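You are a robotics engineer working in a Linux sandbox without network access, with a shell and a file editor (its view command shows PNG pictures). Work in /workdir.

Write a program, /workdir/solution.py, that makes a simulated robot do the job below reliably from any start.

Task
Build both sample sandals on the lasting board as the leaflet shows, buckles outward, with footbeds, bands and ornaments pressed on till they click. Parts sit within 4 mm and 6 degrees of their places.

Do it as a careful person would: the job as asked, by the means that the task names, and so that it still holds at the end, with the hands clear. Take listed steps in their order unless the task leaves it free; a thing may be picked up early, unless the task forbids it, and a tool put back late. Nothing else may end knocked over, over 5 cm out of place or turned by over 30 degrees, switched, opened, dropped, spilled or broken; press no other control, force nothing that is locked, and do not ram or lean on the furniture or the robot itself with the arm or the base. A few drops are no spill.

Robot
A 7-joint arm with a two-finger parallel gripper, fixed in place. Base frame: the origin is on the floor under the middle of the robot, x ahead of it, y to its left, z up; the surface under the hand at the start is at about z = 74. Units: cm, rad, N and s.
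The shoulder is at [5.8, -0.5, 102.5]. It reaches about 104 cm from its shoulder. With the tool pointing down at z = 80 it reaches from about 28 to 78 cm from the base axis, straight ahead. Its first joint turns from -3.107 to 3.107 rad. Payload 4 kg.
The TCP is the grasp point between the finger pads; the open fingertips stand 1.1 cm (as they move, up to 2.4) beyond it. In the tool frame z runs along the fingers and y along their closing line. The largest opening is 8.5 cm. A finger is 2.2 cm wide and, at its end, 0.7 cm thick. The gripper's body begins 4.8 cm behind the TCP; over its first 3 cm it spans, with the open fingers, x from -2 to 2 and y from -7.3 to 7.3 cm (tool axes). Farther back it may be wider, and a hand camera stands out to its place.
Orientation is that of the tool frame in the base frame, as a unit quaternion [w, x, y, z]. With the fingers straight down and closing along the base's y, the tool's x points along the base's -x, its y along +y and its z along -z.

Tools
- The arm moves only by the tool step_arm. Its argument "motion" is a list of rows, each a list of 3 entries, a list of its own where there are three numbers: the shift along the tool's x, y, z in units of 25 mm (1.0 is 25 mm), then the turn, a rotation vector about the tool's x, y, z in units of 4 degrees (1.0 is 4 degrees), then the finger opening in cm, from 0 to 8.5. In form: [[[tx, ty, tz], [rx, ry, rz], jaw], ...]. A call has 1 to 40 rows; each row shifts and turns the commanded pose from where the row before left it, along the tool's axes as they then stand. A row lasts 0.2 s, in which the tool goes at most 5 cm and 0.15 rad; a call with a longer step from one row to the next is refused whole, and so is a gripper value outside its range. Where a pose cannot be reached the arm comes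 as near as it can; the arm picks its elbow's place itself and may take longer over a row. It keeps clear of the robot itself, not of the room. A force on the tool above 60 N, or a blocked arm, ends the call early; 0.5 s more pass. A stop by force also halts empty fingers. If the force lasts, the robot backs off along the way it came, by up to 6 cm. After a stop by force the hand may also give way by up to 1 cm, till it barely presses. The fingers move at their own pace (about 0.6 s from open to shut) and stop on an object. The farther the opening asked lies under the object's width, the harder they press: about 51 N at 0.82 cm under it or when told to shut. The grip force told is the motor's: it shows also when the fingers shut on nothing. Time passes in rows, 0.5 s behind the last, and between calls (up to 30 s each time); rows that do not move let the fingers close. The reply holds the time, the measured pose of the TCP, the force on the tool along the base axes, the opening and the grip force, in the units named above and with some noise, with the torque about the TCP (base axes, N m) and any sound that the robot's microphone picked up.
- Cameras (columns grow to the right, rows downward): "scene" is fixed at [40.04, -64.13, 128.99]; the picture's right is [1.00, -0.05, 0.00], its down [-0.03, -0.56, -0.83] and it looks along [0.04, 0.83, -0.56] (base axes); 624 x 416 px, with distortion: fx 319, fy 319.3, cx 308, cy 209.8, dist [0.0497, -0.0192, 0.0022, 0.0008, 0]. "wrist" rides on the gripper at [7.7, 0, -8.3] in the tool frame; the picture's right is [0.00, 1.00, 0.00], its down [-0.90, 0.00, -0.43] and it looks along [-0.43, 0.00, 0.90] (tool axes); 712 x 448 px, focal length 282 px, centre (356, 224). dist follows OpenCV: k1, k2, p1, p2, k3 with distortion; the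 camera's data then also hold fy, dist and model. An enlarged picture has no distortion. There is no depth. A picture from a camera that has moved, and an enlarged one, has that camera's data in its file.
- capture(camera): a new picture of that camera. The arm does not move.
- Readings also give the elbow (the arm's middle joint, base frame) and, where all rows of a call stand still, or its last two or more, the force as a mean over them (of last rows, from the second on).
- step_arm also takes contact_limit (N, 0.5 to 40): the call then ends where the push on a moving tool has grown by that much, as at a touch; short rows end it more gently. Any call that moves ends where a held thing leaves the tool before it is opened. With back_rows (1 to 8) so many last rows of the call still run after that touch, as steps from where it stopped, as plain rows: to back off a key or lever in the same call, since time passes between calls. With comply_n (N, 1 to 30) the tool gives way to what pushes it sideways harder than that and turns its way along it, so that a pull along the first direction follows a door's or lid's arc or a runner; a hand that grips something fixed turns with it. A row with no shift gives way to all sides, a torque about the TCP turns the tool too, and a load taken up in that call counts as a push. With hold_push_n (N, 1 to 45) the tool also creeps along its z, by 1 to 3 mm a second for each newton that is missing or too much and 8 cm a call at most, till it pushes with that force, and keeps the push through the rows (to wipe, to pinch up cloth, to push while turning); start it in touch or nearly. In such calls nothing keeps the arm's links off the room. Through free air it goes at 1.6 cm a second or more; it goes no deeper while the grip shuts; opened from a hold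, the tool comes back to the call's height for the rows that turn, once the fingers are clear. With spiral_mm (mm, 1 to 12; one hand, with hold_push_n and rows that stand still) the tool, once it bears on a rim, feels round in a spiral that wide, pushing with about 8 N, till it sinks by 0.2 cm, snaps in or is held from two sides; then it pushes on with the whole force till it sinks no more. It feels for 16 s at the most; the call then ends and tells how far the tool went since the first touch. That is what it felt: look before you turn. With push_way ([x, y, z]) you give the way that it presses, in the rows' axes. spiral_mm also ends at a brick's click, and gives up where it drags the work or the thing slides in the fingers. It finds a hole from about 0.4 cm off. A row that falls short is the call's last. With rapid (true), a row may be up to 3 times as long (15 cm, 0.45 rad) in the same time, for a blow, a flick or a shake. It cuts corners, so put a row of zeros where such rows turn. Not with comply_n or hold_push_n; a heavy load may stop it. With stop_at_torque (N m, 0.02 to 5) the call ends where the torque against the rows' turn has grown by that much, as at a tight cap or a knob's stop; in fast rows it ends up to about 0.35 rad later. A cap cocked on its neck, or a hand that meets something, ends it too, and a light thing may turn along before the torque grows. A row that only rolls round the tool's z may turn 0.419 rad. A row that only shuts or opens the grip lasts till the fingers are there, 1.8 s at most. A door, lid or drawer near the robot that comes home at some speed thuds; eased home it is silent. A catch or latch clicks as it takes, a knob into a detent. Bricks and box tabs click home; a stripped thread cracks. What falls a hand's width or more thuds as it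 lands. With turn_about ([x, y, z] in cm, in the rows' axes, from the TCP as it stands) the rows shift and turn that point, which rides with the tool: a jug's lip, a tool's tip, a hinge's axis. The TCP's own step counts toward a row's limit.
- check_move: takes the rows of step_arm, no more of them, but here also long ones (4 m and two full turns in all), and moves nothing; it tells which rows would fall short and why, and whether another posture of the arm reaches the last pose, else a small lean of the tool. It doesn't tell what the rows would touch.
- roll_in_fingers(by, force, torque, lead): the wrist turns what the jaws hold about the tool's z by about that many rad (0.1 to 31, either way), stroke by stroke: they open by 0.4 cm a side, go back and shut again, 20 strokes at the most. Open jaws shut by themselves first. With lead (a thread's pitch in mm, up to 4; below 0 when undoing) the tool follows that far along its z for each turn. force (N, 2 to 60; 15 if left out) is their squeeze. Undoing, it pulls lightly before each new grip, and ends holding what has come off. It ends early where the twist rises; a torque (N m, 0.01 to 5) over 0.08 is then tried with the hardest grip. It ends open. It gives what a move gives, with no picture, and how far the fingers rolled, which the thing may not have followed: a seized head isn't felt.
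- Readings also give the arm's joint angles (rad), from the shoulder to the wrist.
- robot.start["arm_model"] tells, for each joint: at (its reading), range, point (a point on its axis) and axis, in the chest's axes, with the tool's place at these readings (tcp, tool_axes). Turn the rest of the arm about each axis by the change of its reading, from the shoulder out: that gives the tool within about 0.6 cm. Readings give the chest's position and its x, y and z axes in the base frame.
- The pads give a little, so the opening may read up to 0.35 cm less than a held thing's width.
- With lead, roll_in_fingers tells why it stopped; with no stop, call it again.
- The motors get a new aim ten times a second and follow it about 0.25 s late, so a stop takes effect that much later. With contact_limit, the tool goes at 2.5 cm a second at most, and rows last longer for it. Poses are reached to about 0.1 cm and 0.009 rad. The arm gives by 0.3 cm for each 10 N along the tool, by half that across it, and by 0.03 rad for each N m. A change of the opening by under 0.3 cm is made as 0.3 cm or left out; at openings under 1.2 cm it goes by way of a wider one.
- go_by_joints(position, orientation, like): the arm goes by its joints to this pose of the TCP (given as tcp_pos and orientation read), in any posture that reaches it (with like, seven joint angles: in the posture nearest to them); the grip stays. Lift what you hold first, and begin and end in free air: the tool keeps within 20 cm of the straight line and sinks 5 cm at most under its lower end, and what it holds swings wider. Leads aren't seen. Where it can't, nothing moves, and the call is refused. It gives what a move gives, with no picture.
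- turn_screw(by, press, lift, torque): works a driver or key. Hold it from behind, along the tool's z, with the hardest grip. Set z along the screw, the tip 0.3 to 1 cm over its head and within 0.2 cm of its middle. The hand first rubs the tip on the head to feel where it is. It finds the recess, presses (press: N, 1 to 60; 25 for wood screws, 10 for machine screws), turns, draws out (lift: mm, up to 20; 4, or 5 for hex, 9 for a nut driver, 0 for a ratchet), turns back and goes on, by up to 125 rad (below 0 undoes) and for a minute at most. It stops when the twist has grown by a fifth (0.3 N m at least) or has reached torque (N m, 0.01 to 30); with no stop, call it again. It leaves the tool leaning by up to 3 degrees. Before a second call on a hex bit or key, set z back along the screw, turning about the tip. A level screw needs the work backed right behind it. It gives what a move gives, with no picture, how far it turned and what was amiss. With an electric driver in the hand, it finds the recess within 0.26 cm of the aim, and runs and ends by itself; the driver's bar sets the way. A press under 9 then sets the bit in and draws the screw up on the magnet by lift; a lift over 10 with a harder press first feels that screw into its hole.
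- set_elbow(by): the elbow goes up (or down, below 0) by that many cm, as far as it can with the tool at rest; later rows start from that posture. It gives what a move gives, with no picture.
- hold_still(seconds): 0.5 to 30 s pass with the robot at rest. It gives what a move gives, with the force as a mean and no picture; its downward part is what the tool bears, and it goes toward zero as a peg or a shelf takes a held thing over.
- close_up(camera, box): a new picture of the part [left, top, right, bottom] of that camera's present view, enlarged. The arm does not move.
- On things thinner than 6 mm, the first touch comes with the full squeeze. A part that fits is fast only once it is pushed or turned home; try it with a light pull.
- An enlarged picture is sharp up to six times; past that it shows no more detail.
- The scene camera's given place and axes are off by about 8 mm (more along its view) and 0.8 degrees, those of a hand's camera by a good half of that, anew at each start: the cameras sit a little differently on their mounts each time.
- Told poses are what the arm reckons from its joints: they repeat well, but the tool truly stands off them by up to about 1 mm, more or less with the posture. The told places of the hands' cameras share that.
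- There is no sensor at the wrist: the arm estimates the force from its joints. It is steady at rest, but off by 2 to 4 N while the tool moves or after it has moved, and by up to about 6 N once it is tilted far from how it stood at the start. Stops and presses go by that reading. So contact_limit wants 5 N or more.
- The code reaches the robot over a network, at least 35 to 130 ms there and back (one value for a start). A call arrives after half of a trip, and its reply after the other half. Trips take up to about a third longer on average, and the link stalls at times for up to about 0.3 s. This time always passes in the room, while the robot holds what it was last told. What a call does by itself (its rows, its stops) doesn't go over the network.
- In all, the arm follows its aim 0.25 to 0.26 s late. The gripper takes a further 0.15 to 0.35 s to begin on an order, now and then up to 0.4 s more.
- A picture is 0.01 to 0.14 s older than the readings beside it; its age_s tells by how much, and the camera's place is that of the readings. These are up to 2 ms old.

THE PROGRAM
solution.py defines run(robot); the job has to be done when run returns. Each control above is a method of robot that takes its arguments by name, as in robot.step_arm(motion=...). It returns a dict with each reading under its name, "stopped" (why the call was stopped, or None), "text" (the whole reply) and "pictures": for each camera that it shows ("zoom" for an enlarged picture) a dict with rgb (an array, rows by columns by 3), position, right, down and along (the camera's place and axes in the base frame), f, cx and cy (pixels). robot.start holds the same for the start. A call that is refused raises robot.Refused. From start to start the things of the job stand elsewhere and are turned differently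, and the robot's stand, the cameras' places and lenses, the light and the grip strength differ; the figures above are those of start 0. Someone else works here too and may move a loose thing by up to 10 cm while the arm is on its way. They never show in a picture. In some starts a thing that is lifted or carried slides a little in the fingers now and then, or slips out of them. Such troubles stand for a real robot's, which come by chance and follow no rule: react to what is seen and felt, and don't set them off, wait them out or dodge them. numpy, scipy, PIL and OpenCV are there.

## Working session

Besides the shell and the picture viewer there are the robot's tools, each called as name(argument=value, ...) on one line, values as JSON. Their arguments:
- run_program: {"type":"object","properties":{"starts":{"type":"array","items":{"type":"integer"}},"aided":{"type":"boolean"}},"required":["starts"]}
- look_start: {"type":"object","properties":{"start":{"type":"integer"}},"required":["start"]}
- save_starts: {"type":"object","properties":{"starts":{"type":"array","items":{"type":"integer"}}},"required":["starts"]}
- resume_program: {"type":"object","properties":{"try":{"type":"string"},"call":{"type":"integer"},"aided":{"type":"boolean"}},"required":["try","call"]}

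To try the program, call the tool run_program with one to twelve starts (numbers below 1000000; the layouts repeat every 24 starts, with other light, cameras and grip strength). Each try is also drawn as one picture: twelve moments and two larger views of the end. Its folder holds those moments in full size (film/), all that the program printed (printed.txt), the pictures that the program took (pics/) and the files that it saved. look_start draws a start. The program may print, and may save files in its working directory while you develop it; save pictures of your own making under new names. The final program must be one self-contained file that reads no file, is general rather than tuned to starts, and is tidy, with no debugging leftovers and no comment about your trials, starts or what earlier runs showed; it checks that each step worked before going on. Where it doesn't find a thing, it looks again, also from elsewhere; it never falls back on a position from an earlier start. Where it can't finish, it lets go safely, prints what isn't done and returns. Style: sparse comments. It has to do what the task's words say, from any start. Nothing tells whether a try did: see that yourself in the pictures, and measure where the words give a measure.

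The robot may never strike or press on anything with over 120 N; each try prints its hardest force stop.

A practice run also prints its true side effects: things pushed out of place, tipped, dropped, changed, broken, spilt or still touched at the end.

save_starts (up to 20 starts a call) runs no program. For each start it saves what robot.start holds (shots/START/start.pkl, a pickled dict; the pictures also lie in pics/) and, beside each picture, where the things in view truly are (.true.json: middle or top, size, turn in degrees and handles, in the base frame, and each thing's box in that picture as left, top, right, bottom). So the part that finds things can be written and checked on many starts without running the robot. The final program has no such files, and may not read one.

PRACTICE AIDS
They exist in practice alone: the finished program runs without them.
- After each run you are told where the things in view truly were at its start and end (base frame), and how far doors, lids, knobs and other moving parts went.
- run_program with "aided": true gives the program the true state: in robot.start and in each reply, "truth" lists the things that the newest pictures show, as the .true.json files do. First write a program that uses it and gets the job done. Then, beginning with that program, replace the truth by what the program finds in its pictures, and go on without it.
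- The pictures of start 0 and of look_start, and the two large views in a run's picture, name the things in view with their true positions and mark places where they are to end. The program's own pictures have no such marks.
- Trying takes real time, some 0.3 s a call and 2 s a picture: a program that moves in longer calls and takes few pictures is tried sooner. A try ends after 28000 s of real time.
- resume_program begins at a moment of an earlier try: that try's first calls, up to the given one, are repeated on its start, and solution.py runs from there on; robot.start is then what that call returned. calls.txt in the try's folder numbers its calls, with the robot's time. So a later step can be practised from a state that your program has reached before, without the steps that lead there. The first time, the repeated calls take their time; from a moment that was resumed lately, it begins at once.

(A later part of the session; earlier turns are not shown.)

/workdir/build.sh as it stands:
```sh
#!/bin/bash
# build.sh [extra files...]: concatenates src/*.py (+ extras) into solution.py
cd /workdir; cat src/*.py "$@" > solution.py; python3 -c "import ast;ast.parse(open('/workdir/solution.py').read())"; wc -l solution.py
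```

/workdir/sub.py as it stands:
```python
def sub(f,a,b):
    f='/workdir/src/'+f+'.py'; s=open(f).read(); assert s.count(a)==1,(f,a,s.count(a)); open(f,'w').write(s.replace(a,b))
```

View /workdir/tmp/a.png

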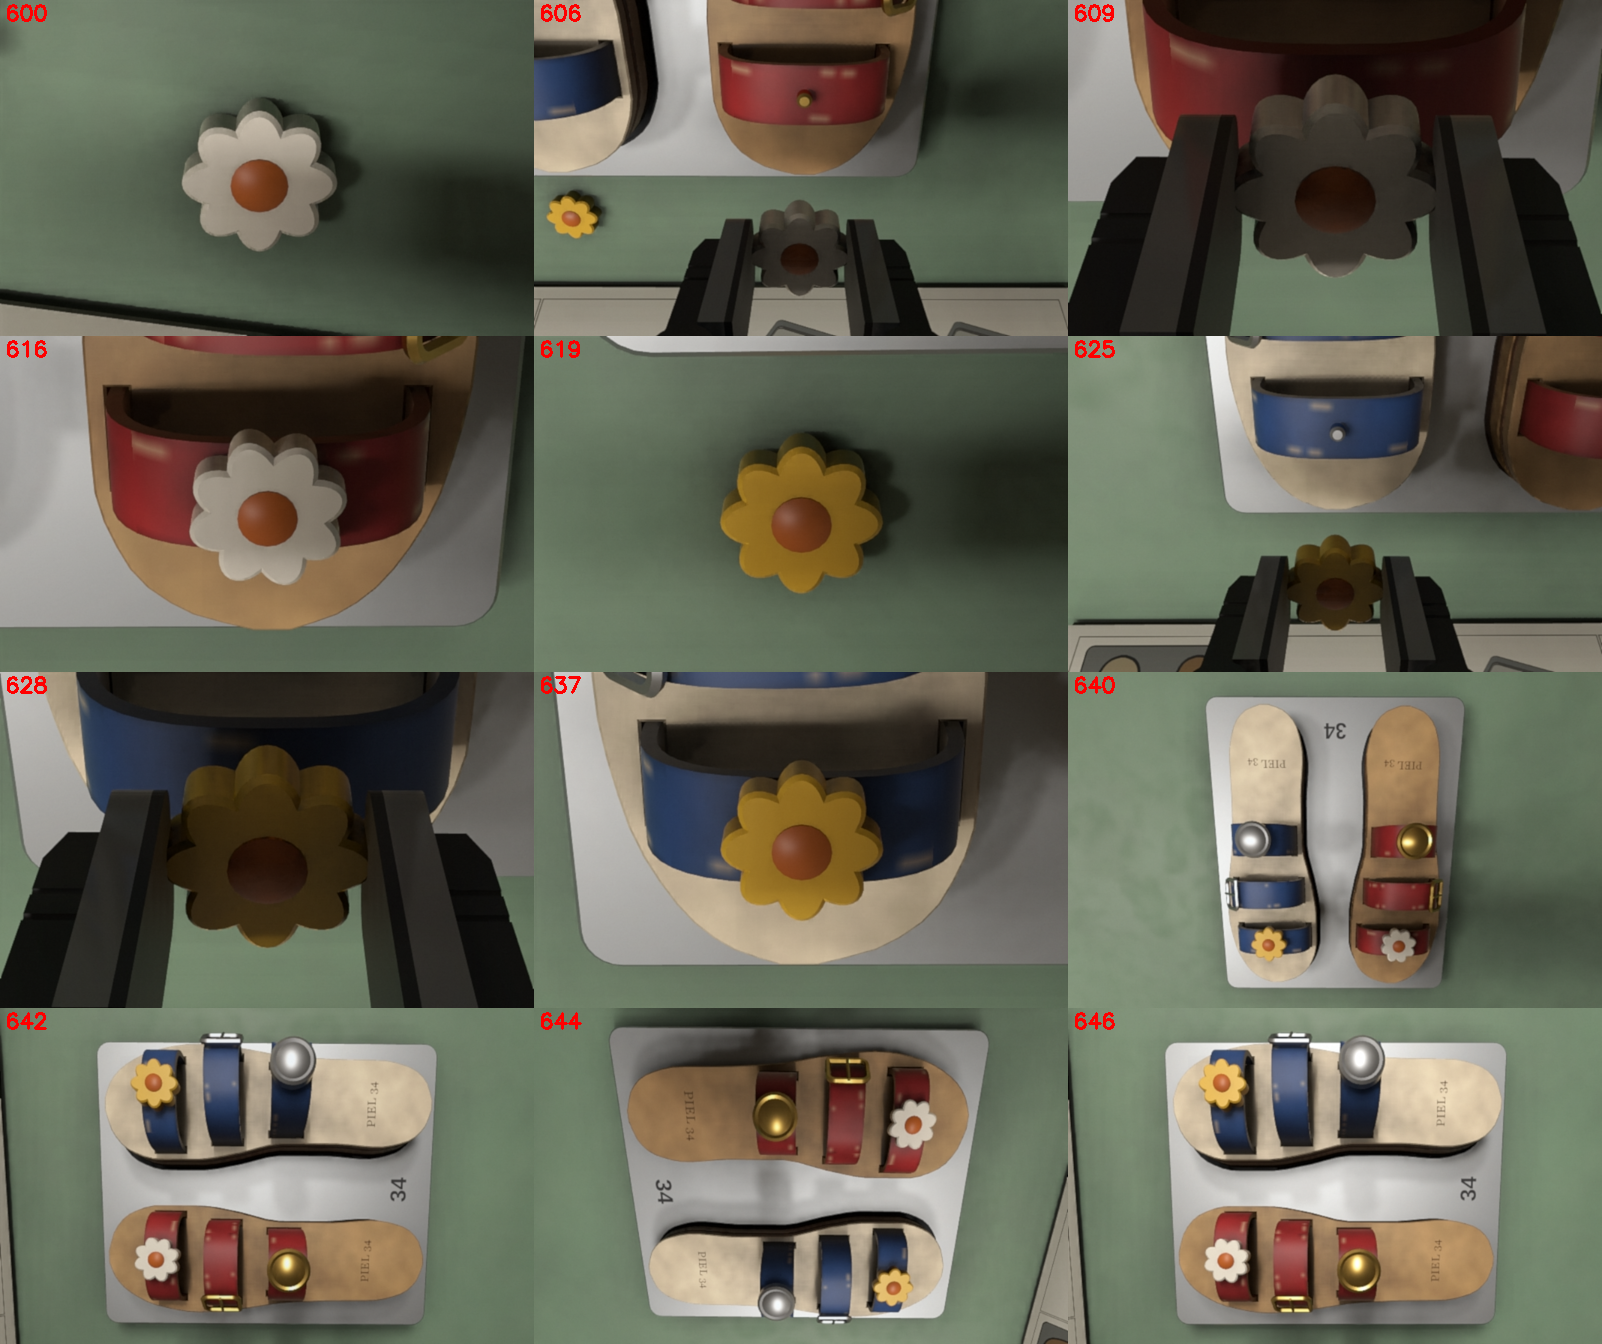

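```bash
cd /workdir; sed -n 95,184p src/d_parts.py; for d in runs/06[6-8]_start* runs/071_start*; do awk '/advance (left|right) flower/{f=1} f&&/pick/{print $(NF-2), $NF; f=0}' $d/log.txt; done | sort | uniq -c
```

```text
    if kind == 'buckle band':
        frame = pose(turn(X, np.radians(-54)), (0, 2.355, 3.645))
        shape.add_prism(rounded(2.0, 2.0, 0.25), -0.13, 0.13, 0.2, frame, mark=True)
    else:
        shape.add_prism(circle(0.225, count=12), 0, STUD - 0.05, 0.15, shift(z=height + WALL / 2), mark=True)
    return shape


def ornament_shape(kind):
    shape = Shape()
    if kind == 'concho':
        shape.add_prism(circle(1.2), 0, 0.65, 0.12)
        shape.add_mark(circle(0.92), 0.7, 0.2)
    else:
        angle = np.arange(96) * 2 * np.pi / 96
        shape.add_prism(circle(1.0, count=96) * (1.058 + 0.294 * np.abs(np.cos(4 * angle)))[:, None], 0, 0.7, 0.12)
        shape.add_mark(circle(0.5), 0.82, 0.12)
    shape.add_mark(circle(0.29), 0, 0.1, -Z)
    return shape


def lying(kind, up):
    """A band on one of its rims, with its middle over the origin."""
    _, _, _, height, breadth = BANDS[kind]
    return shift(z=breadth / 2) @ pose(turn(Y, -up * np.pi / 2)) @ shift(z=-height / 2)


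def finger_grasps(x, z, lean, yaw, y, width):
    """Tool poses in a part's frame, with the camera on either side.

    The fingers close along y, their tips are centred on (x, z), and the hand leans from z towards x.
    """
    for flip in (0, np.pi):
        R = turn(Z, yaw) @ turn(Y, lean) @ pointing_down(flip)
        yield pose(R, np.array([x, y, z]) - fingertip(width - 0.2) * R[:, 2]), width


def pinch_point(lean):
    """Where the middle of the fingertips lies from their lowest corner, when that bears near a given spot."""
    return -np.clip(2 * lean, -0.7, 0.7) * np.cos(lean), 1.1 * abs(np.sin(lean))


def sole_grasps(kind, side):
    points = resample(sided(SOLE, side), 0.1)[0]
    for x, lean in itertools.product((2.6, 4.6, -5.4, 7.4), np.radians(range(-56, 57, 7))):
        near = points[np.abs(points[:, 0] - x) < 0.8]
        lines = [np.polyfit(near[near[:, 1] * s > 0, 0] - x, near[near[:, 1] * s > 0, 1], 1) for s in (-1, 1)]
        slope, y = np.mean(lines, 0)
        dx, dz = pinch_point(lean)
        for grasp, width in finger_grasps(x + dx, 0.14 + dz, lean, slope, y, lines[1][1] - lines[0][1]):
            # The soft outsole droops and turns when it is held far from its middle.
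            yield grasp, width, (0.3 if kind == 'outsole' else 0.08) * abs(x - 1) + lean ** 2


def band_grasps(kind):
    _, _, half, _, breadth = BANDS[kind]
    for lean in np.radians(range(-178, 179, 4)):
        if abs(lean) > 1.1 and round(np.degrees(lean)) % 12 not in (2, 10):
            continue
        dx, dz = pinch_point(lean)
        z = SLOT_DEPTH + 0.25 + dz if abs(lean) < 1.1 else 1.45
        short = np.sign(lean) * (0.16 - breadth / 2 + 1.1 * abs(np.cos(lean)))
        for x in [dx] * int(abs(lean) < 0.9) + [short] * int(abs(lean) > 0.45):
            for grasp, width in finger_grasps(x, z, lean, 0, 0, 2 * half + WALL):
                yield grasp, width, 0.4 * abs(x - dx) * (abs(lean) < 1.1)


def wall_grasps(kind):
    """Pinches of the wall of a band that lies on its rim; they serve only to fetch it from an awkward place."""
    arch, along = arch_of(kind)
    angles = np.radians((93, 120, 150, 180, 210, 240, 267))
    spots = [np.argmax(along @ (np.cos(angle), np.sin(angle))) for angle in angles]
    for k, up, lean in itertools.product(spots, (1, -1), np.radians((0, 36, -36, 45, -45, 54, -54))):
        way, curved = np.r_[0, along[k]], k in spots[1:-1]
        rim = pose(np.column_stack([way, np.cross(up * X, way), up * X]), np.r_[up * BANDS[kind][4] / 2, arch[k]])
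        for grasp, width in finger_grasps(-lean, pinch_point(lean)[1] - 1.0, lean, 0, 0.2 * up * curved, WALL + 0.6):
            yield rim @ grasp, width, 1.5 + 0.3 * curved


def ornament_grasps(kind):
    # A flower is held by one petal on each side, or by two.
    holds = [(2.7, 0), (2.55, 0.3)] * 8 if kind == 'flower' else [(2.4, 0)] * 24
    for (k, (width, cost)), lean in itertools.product(enumerate(holds), np.radians(range(0, 57, 7))):
        dx, dz = pinch_point(lean)
        # When it stands on its edge, the fingers have to keep short of the far side.
        short = 0.16 + 1.1 * np.cos(lean) - width / 2
        for x, face in itertools.product([dx] + [short] * int(lean > 0.7 and short > dx), (np.eye(4), OVERTURNED)):
            for grasp, _ in finger_grasps(x, 0.14 + dz, lean, 0, 0, width):
                yield face @ planar(0, 0, 2 * np.pi * k / len(holds), 0) @ grasp, width, cost + lean ** 2 + x - dx

      1 2.55 -41.0
     67 2.7 -0.0
      2 2.7 -14.0
      1 2.7 -21.0
      3 2.7 -7.0
     24 2.7 0.0
      1 2.7 21.0
      1 2.7 36.0
```

```bash
cd /workdir; cat > tmp/o3.py <<'EOF'
import glob,re,sys,numpy as np
rows=[]
for d in sorted(glob.glob('runs/0[0-9][0-9]_start*')):
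    try: L=open(d+'/log.txt').read().split('\n')
    except: continue
    cur=None; w=None; last=None; hand=[]
    for l in L:
        m=re.match(r'\[\d+\] advance (left|right) (\w+)',l)
        if m: cur=m[2]; hand=[]; last=None
        if cur!='flower': continue
        m=re.match(r'\[\d+\] pick \[(.*)\] width (.*) lean (.*)',l)
        if m: w=(float(m[2]),float(m[3]))
        m=re.match(r'\[\d+\] in hand \d* ?\[(.*)\|(.*)\] (.*)',l)
        if m: hand.append(float(m[2].split()[2]))
        m=re.match(r'\[(\d+)\] inspect \[(.*)\|(.*)\] (.*)',l)
        if m: last=(round((float(m[3].split()[2])+22.5)%45-22.5,1),float(m[4]),m[1])
        if re.match(r'\[\d+\] miss',l) and last: rows.append((w,last,hand,d[5:]))
print(len(rows))
for r in rows:
    if r[0] and r[0][0]<2.6 or abs(r[1][0])>2.5 or np.abs(r[2]+[0]).max()>4: print(r)
EOF
python3 tmp/o3.py
```

```text
329
((2.7, 0.0), (0.0, 0.99, '534'), [-14.0], '035_start21')
((2.55, -38.0), (0.0, 1.0, '1032'), [0.4, 0.1], '036_start23')
((2.55, 37.0), (-0.2, 0.82, '1155'), [-0.1], '036_start23')
((2.55, 32.0), (-0.3, 0.98, '697'), [-0.2], '038_start15')
((2.7, 0.0), (-0.1, 0.99, '533'), [16.1], '045_start65')
((2.7, -0.0), (-0.2, 0.99, '493'), [15.4, 0.2], '055_start305')
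((2.7, -0.0), (0.2, 1.0, '558'), [-14.5, -0.0], '056_start515')
((2.7, 0.0), (0.2, 1.0, '559'), [15.9, 0.0], '057_start516')
((2.7, 0.0), (0.1, 0.99, '510'), [-15.0, -0.0], '058_start528')
((2.7, -0.0), (0.3, 0.99, '482'), [-13.2, -0.2], '058_start529')
((2.7, -0.0), (-0.3, 0.99, '576'), [-0.0, -15.9, 0.5, 0.4], '058_start536')
((2.7, -0.0), (0.0, 1.0, '488'), [-14.5, 0.0], '058_start537')
((2.7, 0.0), (0.0, 0.99, '517'), [8.5, 0.1], '058_start538')
```

```bash
cd /workdir; cat > tmp/ed.py <<'EOF'
from sub import sub
sub('d_parts', """    # A flower is held by one petal on each side, or by two.
    holds = [(2.7, 0), (2.55, 0.3)] * 8""", """    # A flower is held by one petal on each side, or by two, which keeps it from turning.
    holds = [(2.7, 1.0), (2.55, 0)] * 8""")
EOF
python3 tmp/ed.py; grep -l "fingers missed" runs/0[4-7]*/printed.txt; grep -c "outsole: it has slid" runs/0[5-7]*/printed.txt | grep -v ":0"; sed -n 40,75p runs/072_start1205/calls.txt | tr '\n' ';'; python3 - <<'EOF'
import cv2,glob,numpy as np
fs=sorted(glob.glob('runs/072_start1205/pics/*.png'))
fs=[f for f in fs if 45<int(f.split('/')[-1][:3])<190]
print([f[-12:] for f in fs])
fs=fs[:30]
ims=[cv2.resize(cv2.imread(f),(356,224)) for f in fs]
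for i,f in zip(ims,fs): cv2.putText(i,f.split('/')[-1][:3],(5,20),0,.7,(0,0,255),2)
cv2.imwrite('tmp/a.png',np.vstack([np.hstack(ims[k:k+5]) for k in range(0,30,5)]))
EOF
```

```text
runs/041_start60/printed.txt
runs/045_start66/printed.txt
runs/045_start68/printed.txt
runs/056_start514/printed.txt
runs/057_start516/printed.txt
runs/058_start532/printed.txt
runs/058_start534/printed.txt
runs/059_start1000/printed.txt
runs/059_start1001/printed.txt
runs/062_start544/printed.txt
runs/062_start545/printed.txt
runs/063_start1100/printed.txt
runs/064_start1115/printed.txt
runs/064_start1123/printed.txt
runs/065_start1112/printed.txt
runs/066_start1110/printed.txt
runs/066_start555/printed.txt
runs/067_start570/printed.txt
runs/068_start579/printed.txt
runs/072_start1201/printed.txt
runs/072_start1207/printed.txt
runs/072_start1210/printed.txt
runs/057_start526/printed.txt:1
runs/059_start1000/printed.txt:2
runs/066_start554/printed.txt:1
runs/072_start1205/printed.txt:4
40 112.3 s go_by_joints;41 112.3 s close_up;42 117.2 s go_by_joints;43 117.2 s close_up;44 120.3 s step_arm;45 124.2 s go_by_joints;46 127.9 s go_by_joints;47 128.0 s close_up;48 128.9 s step_arm;49 132.2 s step_arm;50 134.4 s step_arm;51 136.0 s step_arm;52 137.1 s go_by_joints;53 138.7 s go_by_joints;54 138.8 s close_up;55 140.4 s step_arm;56 142.8 s go_by_joints;57 150.2 s step_arm;58 152.2 s step_arm;59 153.6 s step_arm;60 155.2 s step_arm;61 159.3 s go_by_joints;62 159.4 s close_up;63 161.2 s go_by_joints;64 161.3 s close_up;65 165.3 s go_by_joints;66 165.3 s close_up;67 168.1 s go_by_joints;68 168.2 s close_up;69 173.6 s go_by_joints;70 173.7 s close_up;71 178.5 s go_by_joints;72 178.6 s close_up;73 183.7 s step_arm;74 190.6 s go_by_joints;75 190.6 s close_up;['046_zoom.png', '049_zoom.png', '051_zoom.png',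 '054_zoom.png', '056_zoom.png', '062_zoom.png', '070_zoom.png', '080_zoom.png', '082_zoom.png', '084_zoom.png', '087_zoom.png', '089_zoom.png', '092_zoom.png', '096_zoom.png', '104_zoom.png', '113_zoom.png', '115_zoom.png', '118_zoom.png', '120_zoom.png', '122_zoom.png', '125_zoom.png', '128_zoom.png', '136_zoom.png', '146_zoom.png', '148_zoom.png', '150_zoom.png', '152_zoom.png', '154_zoom.png', '157_zoom.png', '160_zoom.png', '163_zoom.png', '166_zoom.png', '168_zoom.png', '170_zoom.png', '172_zoom.png', '175_zoom.png', '177_zoom.png', '180_zoom.png', '183_zoom.png']
```

View /workdir/tmp/a.png

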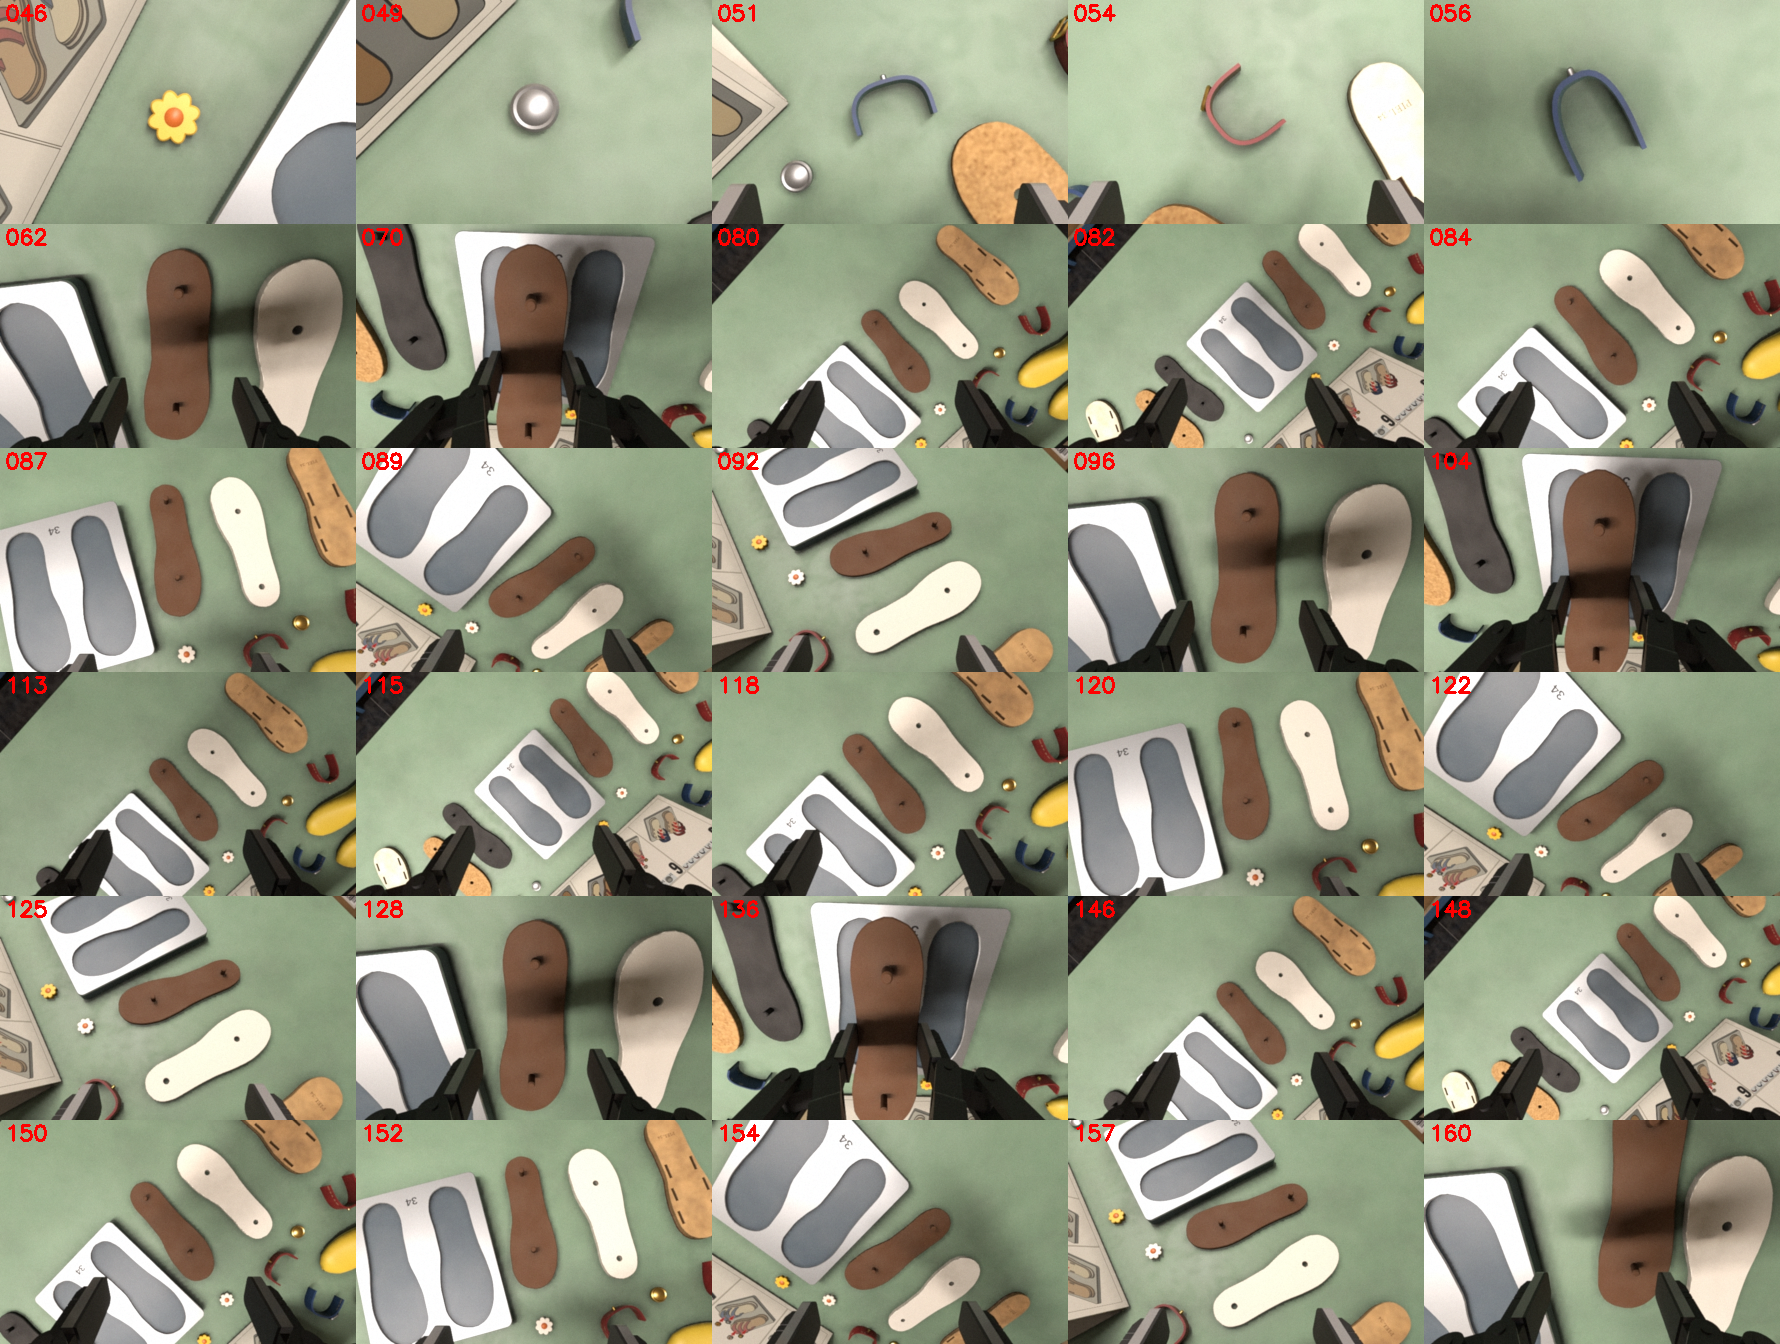

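```bash
cd /workdir; for r in 062_start544 062_start545 066_start555 067_start570 068_start579 059_start1000 059_start1001; do echo "== $r"; grep -v "swing\|view " runs/$r/log.txt | sed 's/joints allow.*//; s/stopped in row/STOP/; s/mean force.*//' | grep -B8 "TROUBLE the fingers missed" | grep -v "^\[[0-9]*\] sight" | cut -c1-130 | grep -v "step_arm 1 "; done; ./build.sh tmp/dbg.py
```

```text
== 062_start544
[71] advance right outsole (69.58,46.01,74.00 y-87.2 t0.0) direct inf here 0.7 final 0.48
[71] pick [2.62 0.16 2.39] width 5.59 lean 14.0
[72]     step_arm 3  [64.65, 22.56, 84.6] F [0.5, 0.2, -1.7] gap 7.06 0.0  
[76]     step_arm 14 {'contact_limit': 6} [66.76, 45.72, 76.36] F [1.5, -0.4, -0.1] gap 7.06 0.1  
[77]     step_arm 3  [66.92, 45.72, 76.78] F [1.8, -1.3, 2.1] gap 4.68 0.9  
[78]     step_arm 3  [66.71, 45.74, 76.4] F [0.3, 0.1, -2.5] gap 7.1 0.0  
[78] TROUBLE the fingers missed it
== 062_start545
[158] advance right outsole (72.70,40.60,74.12 y-90.6 t2.2) direct inf here 0.75 final 0.66
[158] pick [2.62 0.16 2.39] width 5.59 lean 14.0
[159]     step_arm 3  [74.48, -11.57, 103.92] F [-0.8, 1.5, -1.4] gap 7.04 0.2  
[163]     step_arm 14 {'contact_limit': 6} [70.17, 40.57, 76.51] F [-0.6, 1.4, -0.8] gap 7.04 0.0  
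[164]     step_arm 3  [70.21, 40.56, 76.67] F [-0.3, 1.2, 1.0] gap 4.64 0.5  
[165]     step_arm 3  [70.16, 40.58, 76.52] F [-0.7, 1.3, -1.2] gap 7.04 0.0  
[165] TROUBLE the fingers missed it
== 066_start555
[111] pick [2.6  0.18 2.19] width 5.59 lean 0.0
[112]     step_arm 3  [22.69, -59.68, 85.12] F [0.2, -0.6, -1.7] gap 7.04 0.0  
[116]     step_arm 14 {'contact_limit': 6} [-0.45, -60.13, 76.57] F [1.0, 0.2, 2.2] gap 7.04 0.1 STOP 14: the force on the tool ch
[118]     step_arm 3  [-0.42, -60.36, 77.09] F [0.5, -0.7, 10.5] gap 4.64 2.2  
[119]     step_arm 3  [-0.4, -60.33, 77.12] F [-0.2, -1.4, -1.9] gap 7.0 0.0  
[119] TROUBLE the fingers missed it
== 067_start570
[40] advance left outsole (73.88,10.73,74.00 y94.6 t0.0) direct 1.03 here 0.51 final 0.52
[40] pick [ 2.59 -0.19  2.31] width 5.59 lean 7.0
[41]     step_arm 3  [47.63, 54.82, 91.41] F [0.2, 0.5, -1.7] gap 7.03 0.0  
[45]     step_arm 14 {'contact_limit': 6} [76.38, 10.78, 76.49] F [-1.4, 0.0, 2.5] gap 7.03 0.9  
[46]     step_arm 3  [76.51, 10.95, 77.02] F [-1.1, 0.5, 7.8] gap 4.48 2.1  
[47]     step_arm 3  [76.52, 10.92, 76.99] F [-0.7, -0.8, -0.7] gap 7.03 0.0  
[47] TROUBLE the fingers missed it
== 068_start579
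[502] advance left flower (56.39,-37.60,75.23 y150.0 t78.4) direct 2.86 here 1.01 final 0.0
[502] pick [ 0.88 -0.88  2.68] width 2.7 lean 36.0
[503]     step_arm 3  [56.31, -34.53, 89.22] F [-0.4, 1.9, 1.8] gap 4.17 0.1  
[507]     step_arm 14 {'contact_limit': 6} [54.61, -39.32, 77.05] F [0.7, 0.3, 1.1] gap 4.17 0.1  
[508]     step_arm 3  [54.61, -39.29, 77.02] F [0.1, 0.3, 0.9] gap 1.68 0.1 STOP 2: the held thing left the tool; the commanded po
[509]     step_arm 3  [54.61, -39.3, 77.03] F [0.1, 0.4, 0.8] gap 4.08 0.0  
[509] TROUBLE the fingers missed it
== 059_start1000
== 059_start1001
2460 solution.pygrep: runs/059_start1000/log.txt: No such file or directory
grep: runs/059_start1001/log.txt: No such file or directory
```

run_program(starts=[1205,1207,1208,609,610,612])

```text
start 1205: the program ran to its end; ended at 930 s after 513 calls; force stops 0; side effects: none; picture: runs/073_start1205/film.png
truly, at the start (base frame, cm): left outsole middle [64.8, -4.5, 75.1], turned 82.0 degrees; left midsole middle [63.5, 41.5, 74.5], turned 90.0 degrees; right outsole middle [66.0, 31.8, 75.1], turned 89.0 degrees; right midsole middle [62.9, -16.1, 74.5], turned -90.0 degrees; left footbed middle [65.7, -30.1, 74.5], turned 95.0 degrees; toe band middle [46.3, -13.3, 75.0], turned 104.0 degrees; flower ornament middle [48.1, -1.9, 74.5], turned 136.0 degrees; buckle band middle [54.7, 53.4, 75.0], turned -21.0 degrees; instep band middle [47.5, -30.4, 75.1], turned -108.0 degrees; concho ornament middle [48.0, -20.5, 74.5], turned -28.0 degrees; right footbed middle [71.2, 56.0, 74.5], turned -120.0 degrees; toe band middle [46.6, 39.7, 75.0], turned -118.0 degrees; flower ornament middle [45.2, 7.1, 74.5], turned -138.0 degrees; buckle band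 middle [34.8, -14.2, 75.0], turned -153.0 degrees; instep band middle [28.0, 51.2, 75.1], turned -64.0 degrees; concho ornament middle [45.7, 30.6, 74.5], turned -9.0 degrees
truly, at the end (base frame, cm): left outsole middle [62.2, 7.8, 76.7], turned 90.0 degrees; left midsole middle [62.2, 7.8, 76.9], turned 90.0 degrees; right outsole middle [62.1, 18.2, 76.7], turned 89.0 degrees; right midsole middle [62.1, 18.3, 76.9], turned 89.0 degrees; left footbed middle [62.2, 7.8, 78.0], turned 90.0 degrees; toe band middle [55.5, 8.0, 79.8], turned -90.0 degrees; flower ornament middle [55.5, 8.0, 81.8], turned 135.0 degrees; buckle band middle [59.4, 7.7, 80.1], turned 90.0 degrees; instep band middle [63.3, 7.6, 80.8], turned 90.0 degrees; concho ornament middle [63.3, 7.6, 83.8], turned -12.0 degrees; right footbed middle [62.1, 18.2, 78.0], turned 89.0 degrees; toe band middle [55.4, 18.1, 79.8], turned 89.0 degrees; flower ornament middle [55.4, 18.1, 81.8], turned -135.0 degrees; buckle band middle [59.3, 18.4, 80.1], turned 89.0 degrees; instep band middle [63.3, 18.4, 80.8], turned 89.0 degrees; concho ornament middle [63.3, 18.4, 83.8], turned -40.0 degrees
Both sandals are built.

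start 1207: the program ran to its end; ended at 950 s after 517 calls; force stops 0; side effects: none; picture: runs/073_start1207/film.png
truly, at the start (base frame, cm): left outsole middle [73.4, 1.5, 75.1], turned 92.0 degrees; left midsole middle [66.6, 48.7, 74.5], turned 91.0 degrees; right outsole middle [68.0, 35.5, 75.1], turned 88.0 degrees; right midsole middle [72.0, -9.5, 74.5], turned 84.0 degrees; left footbed middle [62.4, -19.8, 74.5], turned 88.0 degrees; toe band middle [52.4, 0.5, 76.0], turned 98.0 degrees; flower ornament middle [49.7, 22.3, 74.5], turned 73.0 degrees; buckle band middle [49.9, 46.2, 75.0], turned -82.0 degrees; instep band middle [55.5, -32.7, 75.1], turned 143.0 degrees; concho ornament middle [49.8, 16.6, 74.5], turned 160.0 degrees; right footbed middle [67.8, 58.2, 74.5], turned 90.0 degrees; toe band middle [53.0, 35.2, 75.0], turned 63.0 degrees; flower ornament middle [53.7, -10.1, 74.5], turned 123.0 degrees; buckle band middle [72.2, -30.3, 75.0], turned 79.0 degrees; instep band middle [63.9, 70.3, 75.1], turned 95.0 degrees; concho ornament middle [49.8, 27.0, 74.5], turned 90.0 degrees
truly, at the end (base frame, cm): left outsole middle [67.1, 12.9, 76.7], turned 90.0 degrees; left midsole middle [67.0, 12.9, 76.9], turned 90.0 degrees; right outsole middle [67.1, 23.2, 76.7], turned 90.0 degrees; right midsole middle [67.1, 23.2, 76.9], turned 90.0 degrees; left footbed middle [67.1, 12.9, 78.0], turned 90.0 degrees; toe band middle [60.5, 13.1, 79.8], turned 90.0 degrees; flower ornament middle [60.5, 13.1, 81.8], turned 45.0 degrees; buckle band middle [64.3, 12.8, 80.1], turned 90.0 degrees; instep band middle [68.3, 12.7, 80.8], turned 90.0 degrees; concho ornament middle [68.3, 12.7, 83.8], turned -171.0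 degrees; right footbed middle [67.1, 23.2, 78.0], turned 90.0 degrees; toe band middle [60.5, 23.0, 79.8], turned 90.0 degrees; flower ornament middle [60.5, 23.0, 81.8], turned -136.0 degrees; buckle band middle [64.4, 23.3, 80.1], turned 90.0 degrees; instep band middle [68.3, 23.3, 80.8], turned 89.0 degrees; concho ornament middle [68.3, 23.3, 83.8], turned 108.0 degrees
Both sandals are built.

start 1208: the program ran to its end; ended at 1222 s after 633 calls; force stops 0; side effects: none; picture: runs/073_start1208/film.png
truly, at the start (base frame, cm): left outsole middle [69.3, 4.9, 75.1], turned 88.0 degrees; left midsole middle [68.4, 50.0, 74.5], turned 92.0 degrees; right outsole middle [67.5, 40.1, 75.1], turned 92.0 degrees; right midsole middle [65.8, -5.7, 74.5], turned 93.0 degrees; left footbed middle [67.8, -15.7, 74.5], turned 90.0 degrees; toe band middle [52.1, 6.4, 75.0], turned 147.0 degrees; flower ornament middle [49.5, 24.1, 74.5], turned 9.0 degrees; buckle band middle [41.9, 60.0, 75.0], turned 6.0 degrees; instep band middle [68.6, -30.3, 75.1], turned 52.0 degrees; concho ornament middle [50.3, 14.0, 74.5], turned 77.0 degrees; right footbed middle [63.8, 63.4, 74.5], turned 85.0 degrees; toe band middle [46.6, 48.8, 75.0], turned 178.0 degrees; flower ornament middle [51.3, 30.4, 74.5], turned 89.0 degrees; buckle band middle [43.3, -4.2, 75.0], turned -135.0 degrees; instep band middle [35.1, 49.1, 75.1], turned -84.0 degrees; concho ornament middle [52.9, 46.9, 74.5], turned -62.0 degrees
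truly, at the end (base frame, cm): left outsole middle [67.2, 17.7, 76.7], turned 90.0 degrees; left midsole middle [67.2, 17.7, 76.9], turned 90.0 degrees; right outsole middle [67.0, 28.3, 76.7], turned 89.0 degrees; right midsole middle [67.0, 28.3, 76.9], turned 89.0 degrees; left footbed middle [67.2, 17.7, 78.0], turned 91.0 degrees; toe band middle [60.5, 17.9, 79.8], turned 91.0 degrees; flower ornament middle [60.5, 17.9, 81.8], turned 1.0 degrees; buckle band middle [64.4, 17.6, 80.1], turned 91.0 degrees; instep band middle [68.3, 17.6, 80.8], turned 91.0 degrees; concho ornament middle [68.3, 17.6, 83.8], turned 108.0 degrees; right footbed middle [67.0, 28.3, 78.0], turned 89.0 degrees; toe band middle [60.4, 28.2, 79.8], turned 89.0 degrees; flower ornament middle [60.4, 28.2, 81.8], turned 89.0 degrees; buckle band middle [64.3, 28.5, 80.1], turned 89.0 degrees; instep band middle [68.2, 28.4, 80.8], turned 89.0 degrees; concho ornament middle [68.2, 28.4, 83.8], turned -73.0 degrees
left outsole: the arm stopped on its way: the held thing left the tool; the commanded pose is now the measured one
left outsole: it has slid in the fingers
left midsole: the fingers came down on something
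left toe band: the arm stopped on its way: the held thing left the tool; the commanded pose is now the measured one
Both sandals are built.

start 609: the program ran to its end; ended at 870 s after 487 calls; force stops 0; side effects: none; picture: runs/073_start609/film.png
truly, at the start (base frame, cm): left outsole middle [72.1, -5.2, 75.1], turned 92.0 degrees; left midsole middle [63.7, 41.6, 74.5], turned 94.0 degrees; right outsole middle [73.1, 30.9, 75.1], turned 93.0 degrees; right midsole middle [69.1, -15.8, 74.5], turned 86.0 degrees; left footbed middle [61.1, -39.5, 74.5], turned -97.0 degrees; toe band middle [53.8, -4.4, 75.0], turned -67.0 degrees; flower ornament middle [56.1, 28.9, 74.5], turned 77.0 degrees; buckle band middle [40.6, 46.9, 75.0], turned -95.0 degrees; instep band middle [73.5, -25.9, 75.1], turned -12.0 degrees; concho ornament middle [51.2, 2.4, 74.5], turned -94.0 degrees; right footbed middle [73.8, 60.8, 74.5], turned 30.0 degrees; toe band middle [48.3, 49.3, 75.0], turned -88.0 degrees; flower ornament middle [50.2, 18.9, 74.5], turned 112.0 degrees; buckle band middle [50.9, -13.8, 75.0], turned -174.0 degrees; instep band middle [50.4, 57.3, 75.1], turned 1.0 degrees; concho ornament middle [51.1, 33.3, 74.5], turned -172.0 degrees
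truly, at the end (base frame, cm): left outsole middle [67.1, 7.7, 76.7], turned 90.0 degrees; left midsole middle [67.1, 7.7, 76.9], turned 91.0 degrees; right outsole middle [67.1, 18.2, 76.7], turned 90.0 degrees; right midsole middle [67.1, 18.2, 76.9], turned 90.0 degrees; left footbed middle [67.1, 7.7, 78.0], turned 91.0 degrees; toe band middle [60.5, 7.8, 79.8], turned 91.0 degrees; flower ornament middle [60.5, 7.8, 81.8], turned 46.0 degrees; buckle band middle [64.4, 7.5, 80.1], turned 91.0 degrees; instep band middle [68.3, 7.6, 80.8], turned 91.0 degrees; concho ornament middle [68.3, 7.6, 83.8], turned -134.0 degrees; right footbed middle [67.1, 18.2, 78.0], turned 90.0 degrees; toe band middle [60.5, 18.0, 79.8], turned 90.0 degrees; flower ornament middle [60.5, 18.0, 81.8], turned 90.0 degrees; buckle band middle [64.4, 18.3, 80.1], turned 90.0 degrees; instep band middle [68.3, 18.3, 80.8], turned 90.0 degrees; concho ornament middle [68.3, 18.3, 83.8], turned 147.0 degrees
Both sandals are built.

start 610: the program ran to its end; ended at 1106 s after 595 calls; force stops 0; side effects: none; picture: runs/073_start610/film.png
truly, at the start (base frame, cm): left outsole middle [67.5, -0.9, 75.1], turned 91.0 degrees; left midsole middle [70.9, 48.9, 74.5], turned 110.0 degrees; right outsole middle [70.0, 34.8, 75.1], turned 87.0 degrees; right midsole middle [70.4, -14.2, 74.5], turned 89.0 degrees; left footbed middle [77.6, -29.7, 74.5], turned 79.0 degrees; toe band middle [51.4, -4.9, 75.0], turned -15.0 degrees; flower ornament middle [51.0, 13.3, 74.5], turned 99.0 degrees; buckle band middle [44.9, 50.2, 75.0], turned -167.0 degrees; instep band middle [55.8, -24.4, 75.1], turned -101.0 degrees; concho ornament middle [50.6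, -13.5, 74.5], turned -180.0 degrees; right footbed middle [58.0, 67.6, 74.5], turned -59.0 degrees; toe band middle [54.2, 36.4, 75.0], turned -79.0 degrees; flower ornament middle [50.3, 1.5, 74.5], turned 73.0 degrees; buckle band middle [42.4, -7.2, 75.0], turned -152.0 degrees; instep band middle [52.9, 46.2, 75.1], turned -172.0 degrees; concho ornament middle [50.2, 25.2, 74.5], turned 89.0 degrees
truly, at the end (base frame, cm): left outsole middle [66.9, 12.8, 76.9], turned 91.0 degrees; left midsole middle [66.9, 12.8, 77.1], turned 91.0 degrees; right outsole middle [67.1, 23.4, 76.7], turned 90.0 degrees; right midsole middle [67.2, 23.4, 76.9], turned 90.0 degrees; left footbed middle [66.9, 12.7, 78.2], turned 91.0 degrees; toe band middle [60.3, 12.7, 80.0], turned -89.0 degrees; flower ornament middle [60.3, 12.6, 82.0], turned 91.0 degrees; buckle band middle [64.1, 12.4, 80.3], turned 91.0 degrees; instep band middle [68.1, 12.4, 81.0], turned 91.0 degrees; concho ornament middle [68.1, 12.3, 84.0], turned 168.0 degrees; right footbed middle [67.1, 23.4, 78.0], turned 90.0 degrees; toe band middle [60.5, 23.2, 79.8], turned 89.0 degrees; flower ornament middle [60.5, 23.2, 81.8], turned 179.0 degrees; buckle band middle [64.3, 23.5, 80.1], turned 89.0 degrees; instep band middle [68.3, 23.5, 80.8], turned 90.0 degrees; concho ornament middle [68.3, 23.5, 83.8], turned 120.0 degrees
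right instep band: the arm stopped in row 1: the held thing left the tool; the commanded pose is now the measured one
The left concho went on, but was not seen to sit right at the end.
The left flower went on, but was not seen to sit right at the end.
Both sandals are built.

start 612: the program ran to its end; ended at 907 s after 514 calls; force stops 0; side effects: none; picture: runs/073_start612/film.png
truly, at the start (base frame, cm): left outsole middle [61.8, 6.6, 75.1], turned 91.0 degrees; left midsole middle [62.5, 51.5, 74.5], turned 89.0 degrees; right outsole middle [64.5, 40.7, 75.1], turned 85.0 degrees; right midsole middle [63.8, -3.8, 74.5], turned 85.0 degrees; left footbed middle [66.3, -22.1, 74.5], turned -118.0 degrees; toe band middle [47.5, 6.3, 76.0], turned 89.0 degrees; flower ornament middle [45.1, 26.0, 74.5], turned 103.0 degrees; buckle band middle [44.9, 55.4, 75.0], turned -60.0 degrees; instep band middle [46.5, -3.6, 75.1], turned -142.0 degrees; concho ornament middle [46.9, 39.6, 74.5], turned -87.0 degrees; right footbed middle [64.5, 61.9, 74.5], turned 87.0 degrees; toe band middle [46.1, 47.2, 75.0], turned -4.0 degrees; flower ornament middle [45.2, 13.7, 74.5], turned 53.0 degrees; buckle band middle [38.9, -3.3, 75.0], turned -90.0 degrees; instep band middle [58.9, 74.2, 75.1], turned 10.0 degrees; concho ornament middle [46.2, 34.9, 74.5], turned 77.0 degrees
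truly, at the end (base frame, cm): left outsole middle [62.1, 17.8, 76.7], turned 90.0 degrees; left midsole middle [62.2, 17.9, 76.9], turned 90.0 degrees; right outsole middle [62.2, 28.3, 76.7], turned 90.0 degrees; right midsole middle [62.2, 28.2, 76.9], turned 90.0 degrees; left footbed middle [62.1, 17.8, 78.0], turned 90.0 degrees; toe band middle [55.5, 18.1, 79.8], turned 90.0 degrees; flower ornament middle [55.5, 18.1, 81.8], turned 90.0 degrees; buckle band middle [59.4, 17.7, 80.1], turned 90.0 degrees; instep band middle [63.3, 17.7, 80.8], turned 90.0 degrees; concho ornament middle [63.3, 17.7, 83.8], turned -87.0 degrees; right footbed middle [62.2, 28.3, 78.0], turned 90.0 degrees; toe band middle [55.5, 28.1, 79.8], turned 90.0 degrees; flower ornament middle [55.5, 28.1, 81.8], turned 44.0 degrees; buckle band middle [59.4, 28.4, 80.1], turned 90.0 degrees; instep band middle [63.3, 28.4, 80.8], turned 89.0 degrees; concho ornament middle [63.3, 28.4, 83.8], turned 47.0 degrees
right instep band: it is not where it was
Both sandals are built.
```

```bash
cd /workdir; grep -v "swing\|view " runs/073_start610/log.txt | grep -v step_arm | cut -c1-150 | awk '/CHECKPOINT survey/,0' | grep -v "^\[[0-9]*\] \(hover\|sight\|pick\|in hand\|advance\|buckle\|fallen\|peaks\|slots\|miss\)" | awk '/CHECKPOINT/{ if ($3=="left") printf "%s%s\n", buf, $0; else print $0; buf=""; next} {buf=buf $0 "\n"} END{print buf}'
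```

```text
[41] CHECKPOINT survey
[53] base (66.97,17.97,74.00 y89.8 t0.0) [0.02 -0.02 0.04 | -0.0 -0.0 -0.0] 0.83
[57] touched [0.1  0.04 0.2 ]
[60] inspect [0.01 -0.02 -0.08 | 0.0 0.0 -0.1] 0.84
[60] CHECKPOINT left outsole
[74] inspect [-0.04 -0.01 -0.08 | 0.0 0.3 -0.1] 0.88
[74] CHECKPOINT left outsole
[93] CHECKPOINT right outsole
[107] CHECKPOINT right outsole
[121] CHECKPOINT right outsole
[133] base (66.93,17.90,74.00 y89.7 t0.0) [0.02 0.01 0.02 | -0.0 0.0 -0.0] 0.95
[137] touched [-0.04  0.06  0.06]
[140] inspect [-0.02 0.04 0.04 | 0.0 0.1 0.0] 0.96
[140] CHECKPOINT left midsole
[166] CHECKPOINT right midsole
[178] base (66.91,12.79,76.35 y89.7 t0.4) [-0.08 -0.05 0.03 | -0.0 -0.0 0.1] 0.97
[182] touched [-0.02  0.02  0.26]
[187] pressed [0.03 0.05 0.12]
[188] lowered [0.03 0.04 0.12]
[191] inspect [-0.01 0.05 0.03 | 0.0 -0.0 -0.0] 0.96
[191] CHECKPOINT left footbed
[206] CHECKPOINT right footbed
[219] CHECKPOINT right footbed
[249] CHECKPOINT right footbed
[256] put down (59.32,-20.55,75.10 y-15.0 t90.0)
[263] CHECKPOINT left instep band
[273] base (66.82,12.79,77.41 y89.7 t0.4) [0.08 0.02 0.06 | -0.0 -0.1 0.2] 0.87
[277] touched [ 0.07 -0.    0.06]
[282] pressed [ 0.13 -0.   -0.2 ]
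[285] inspect [-0.07 -0.03 -0.02 | -0.0 0.2 0.1] 0.97
[285] CHECKPOINT left instep band
[301] CHECKPOINT right instep band
[315] CHECKPOINT right instep band
[329] CHECKPOINT study
[340] CHECKPOINT right instep band
[347] put down (50.15,48.00,75.00 y90.0 t90.0)
[354] CHECKPOINT left buckle band
[366] base (66.82,12.81,77.47 y89.9 t0.3) [0.07 0.01 0.02 | -0.0 0.0 0.2] 0.91
[370] touched [0.04 0.   0.06]
[374] pressed [ 0.06 -0.01 -0.2 ]
[377] inspect [-0.03 -0.05 0.00 | -0.2 0.3 0.0] 0.85
[377] CHECKPOINT left buckle band
[391] CHECKPOINT right buckle band
[414] CHECKPOINT right buckle band
[423] put down (62.00,-4.00,74.00 y15.0 t0.0)
[430] CHECKPOINT left toe band
[440] base (66.91,12.82,77.49 y90.1 t0.3) [-0.01 -0.02 -0.00 | -0.0 -0.0 -0.2] 0.89
[445] touched [ 0.07 -0.01  0.53]
[448] guided [0.08 0.05 0.53]
[449] felt [-0.21 -0.17  0.49]
[452] base (66.95,12.80,77.49 y89.9 t0.3) [-0.13 -0.10 0.08 | 0.0 0.0 0.3] 0.8
[457] touched [0.07 0.02 0.17]
[461] pressed [ 0.1  -0.01 -0.06]
[464] inspect [-0.03 -0.00 0.00 | -0.0 -0.2 -179.5] 0.81
[464] CHECKPOINT left toe band
[478] CHECKPOINT right toe band
[500] CHECKPOINT right toe band
[510] base (68.10,12.54,77.94 y-89.7 t0.2) [0.06 0.02 0.02 | -0.0 -0.0 0.1] 0.76
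[515] touched [ 0.04 -0.02  0.57]
[519] guided [0.1  0.01 0.56]
[520] felt [-0.09 -0.22  0.03]
[523] inspect [0.01 0.07 0.00 | 0.0 0.0 180.0] 0.5
[523] inspect [0.05 0.21 0.01 | 0.1 -0.0 -179.9] 0.98
[523] CHECKPOINT left concho
[542] CHECKPOINT right concho
[552] base (60.18,12.82,78.04 y90.8 t0.4) [0.14 -0.04 0.04 | 0.0 -0.0 0.1] 0.81
[558] touched [-0.02  0.06  0.39]
[561] guided [0.13 0.11 0.39]
[562] felt [-0.32  0.05 -0.17]
[565] inspect [-0.01 -0.01 0.00 | 0.0 0.0 -0.0] 0.3
[565] inspect [-0.10 -0.20 0.00 | 0.2 0.0 0.2] 1.0
[565] CHECKPOINT left flower
[585] CHECKPOINT right flower
[588] check left footbed [-0.17 -0.07 0.24 | 0.1 0.3 0.8] 0.8
[588] check right footbed [0.09 0.12 0.13 | 0.2 -0.1 -0.4] 0.85
[588] check left instep band [0.12 0.13 0.23 | -0.1 -0.1 0.5] 0.77
[588] check right instep band [0.10 0.01 0.09 | -0.4 -0.2 0.5] 0.91
[588] check left buckle band [0.09 0.16 0.27 | -0.2 -0.0 1.0] 0.71
[588] check right buckle band [0.13 0.16 0.05 | 0.1 -0.1 -0.7] 0.8
[588] check left toe band [0.10 0.19 0.29 | 0.4 -0.3 -178.9] 0.73
[588] check right toe band [0.12 0.14 0.09 | -0.0 -0.1 179.1] 0.81
[588] check left concho [0.13 0.37 0.23 | 0.3 -0.2 -179.1] 0.87
[588] check right concho [0.09 0.09 0.10 | -0.4 0.0 44.5] 0.8
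[588] check left flower [0.12 0.36 0.29 | 0.5 -0.6 -178.5] 0.98
[588] check right flower [0.09 0.15 0.08 | 0.0 -0.1 134.5] 0.93
[590] check left concho [0.08 0.32 0.23 | 0.3 -0.1 -179.1] 0.94
[590] check left flower [0.08 0.36 0.29 | 0.5 -0.7 -178.6] 0.91
[592] check left concho [0.13 0.36 0.24 | 0.3 -0.1 -179.1] 0.94
[592] check left flower [0.12 0.37 0.29 | 0.5 -0.6 -178.6] 0.87
[594] check left concho [0.11 0.36 0.23 | 0.3 -0.1 -179.2] 0.79
[594] check left flower [0.10 0.36 0.29 | 0.5 -0.6 -178.7] 0.98
```

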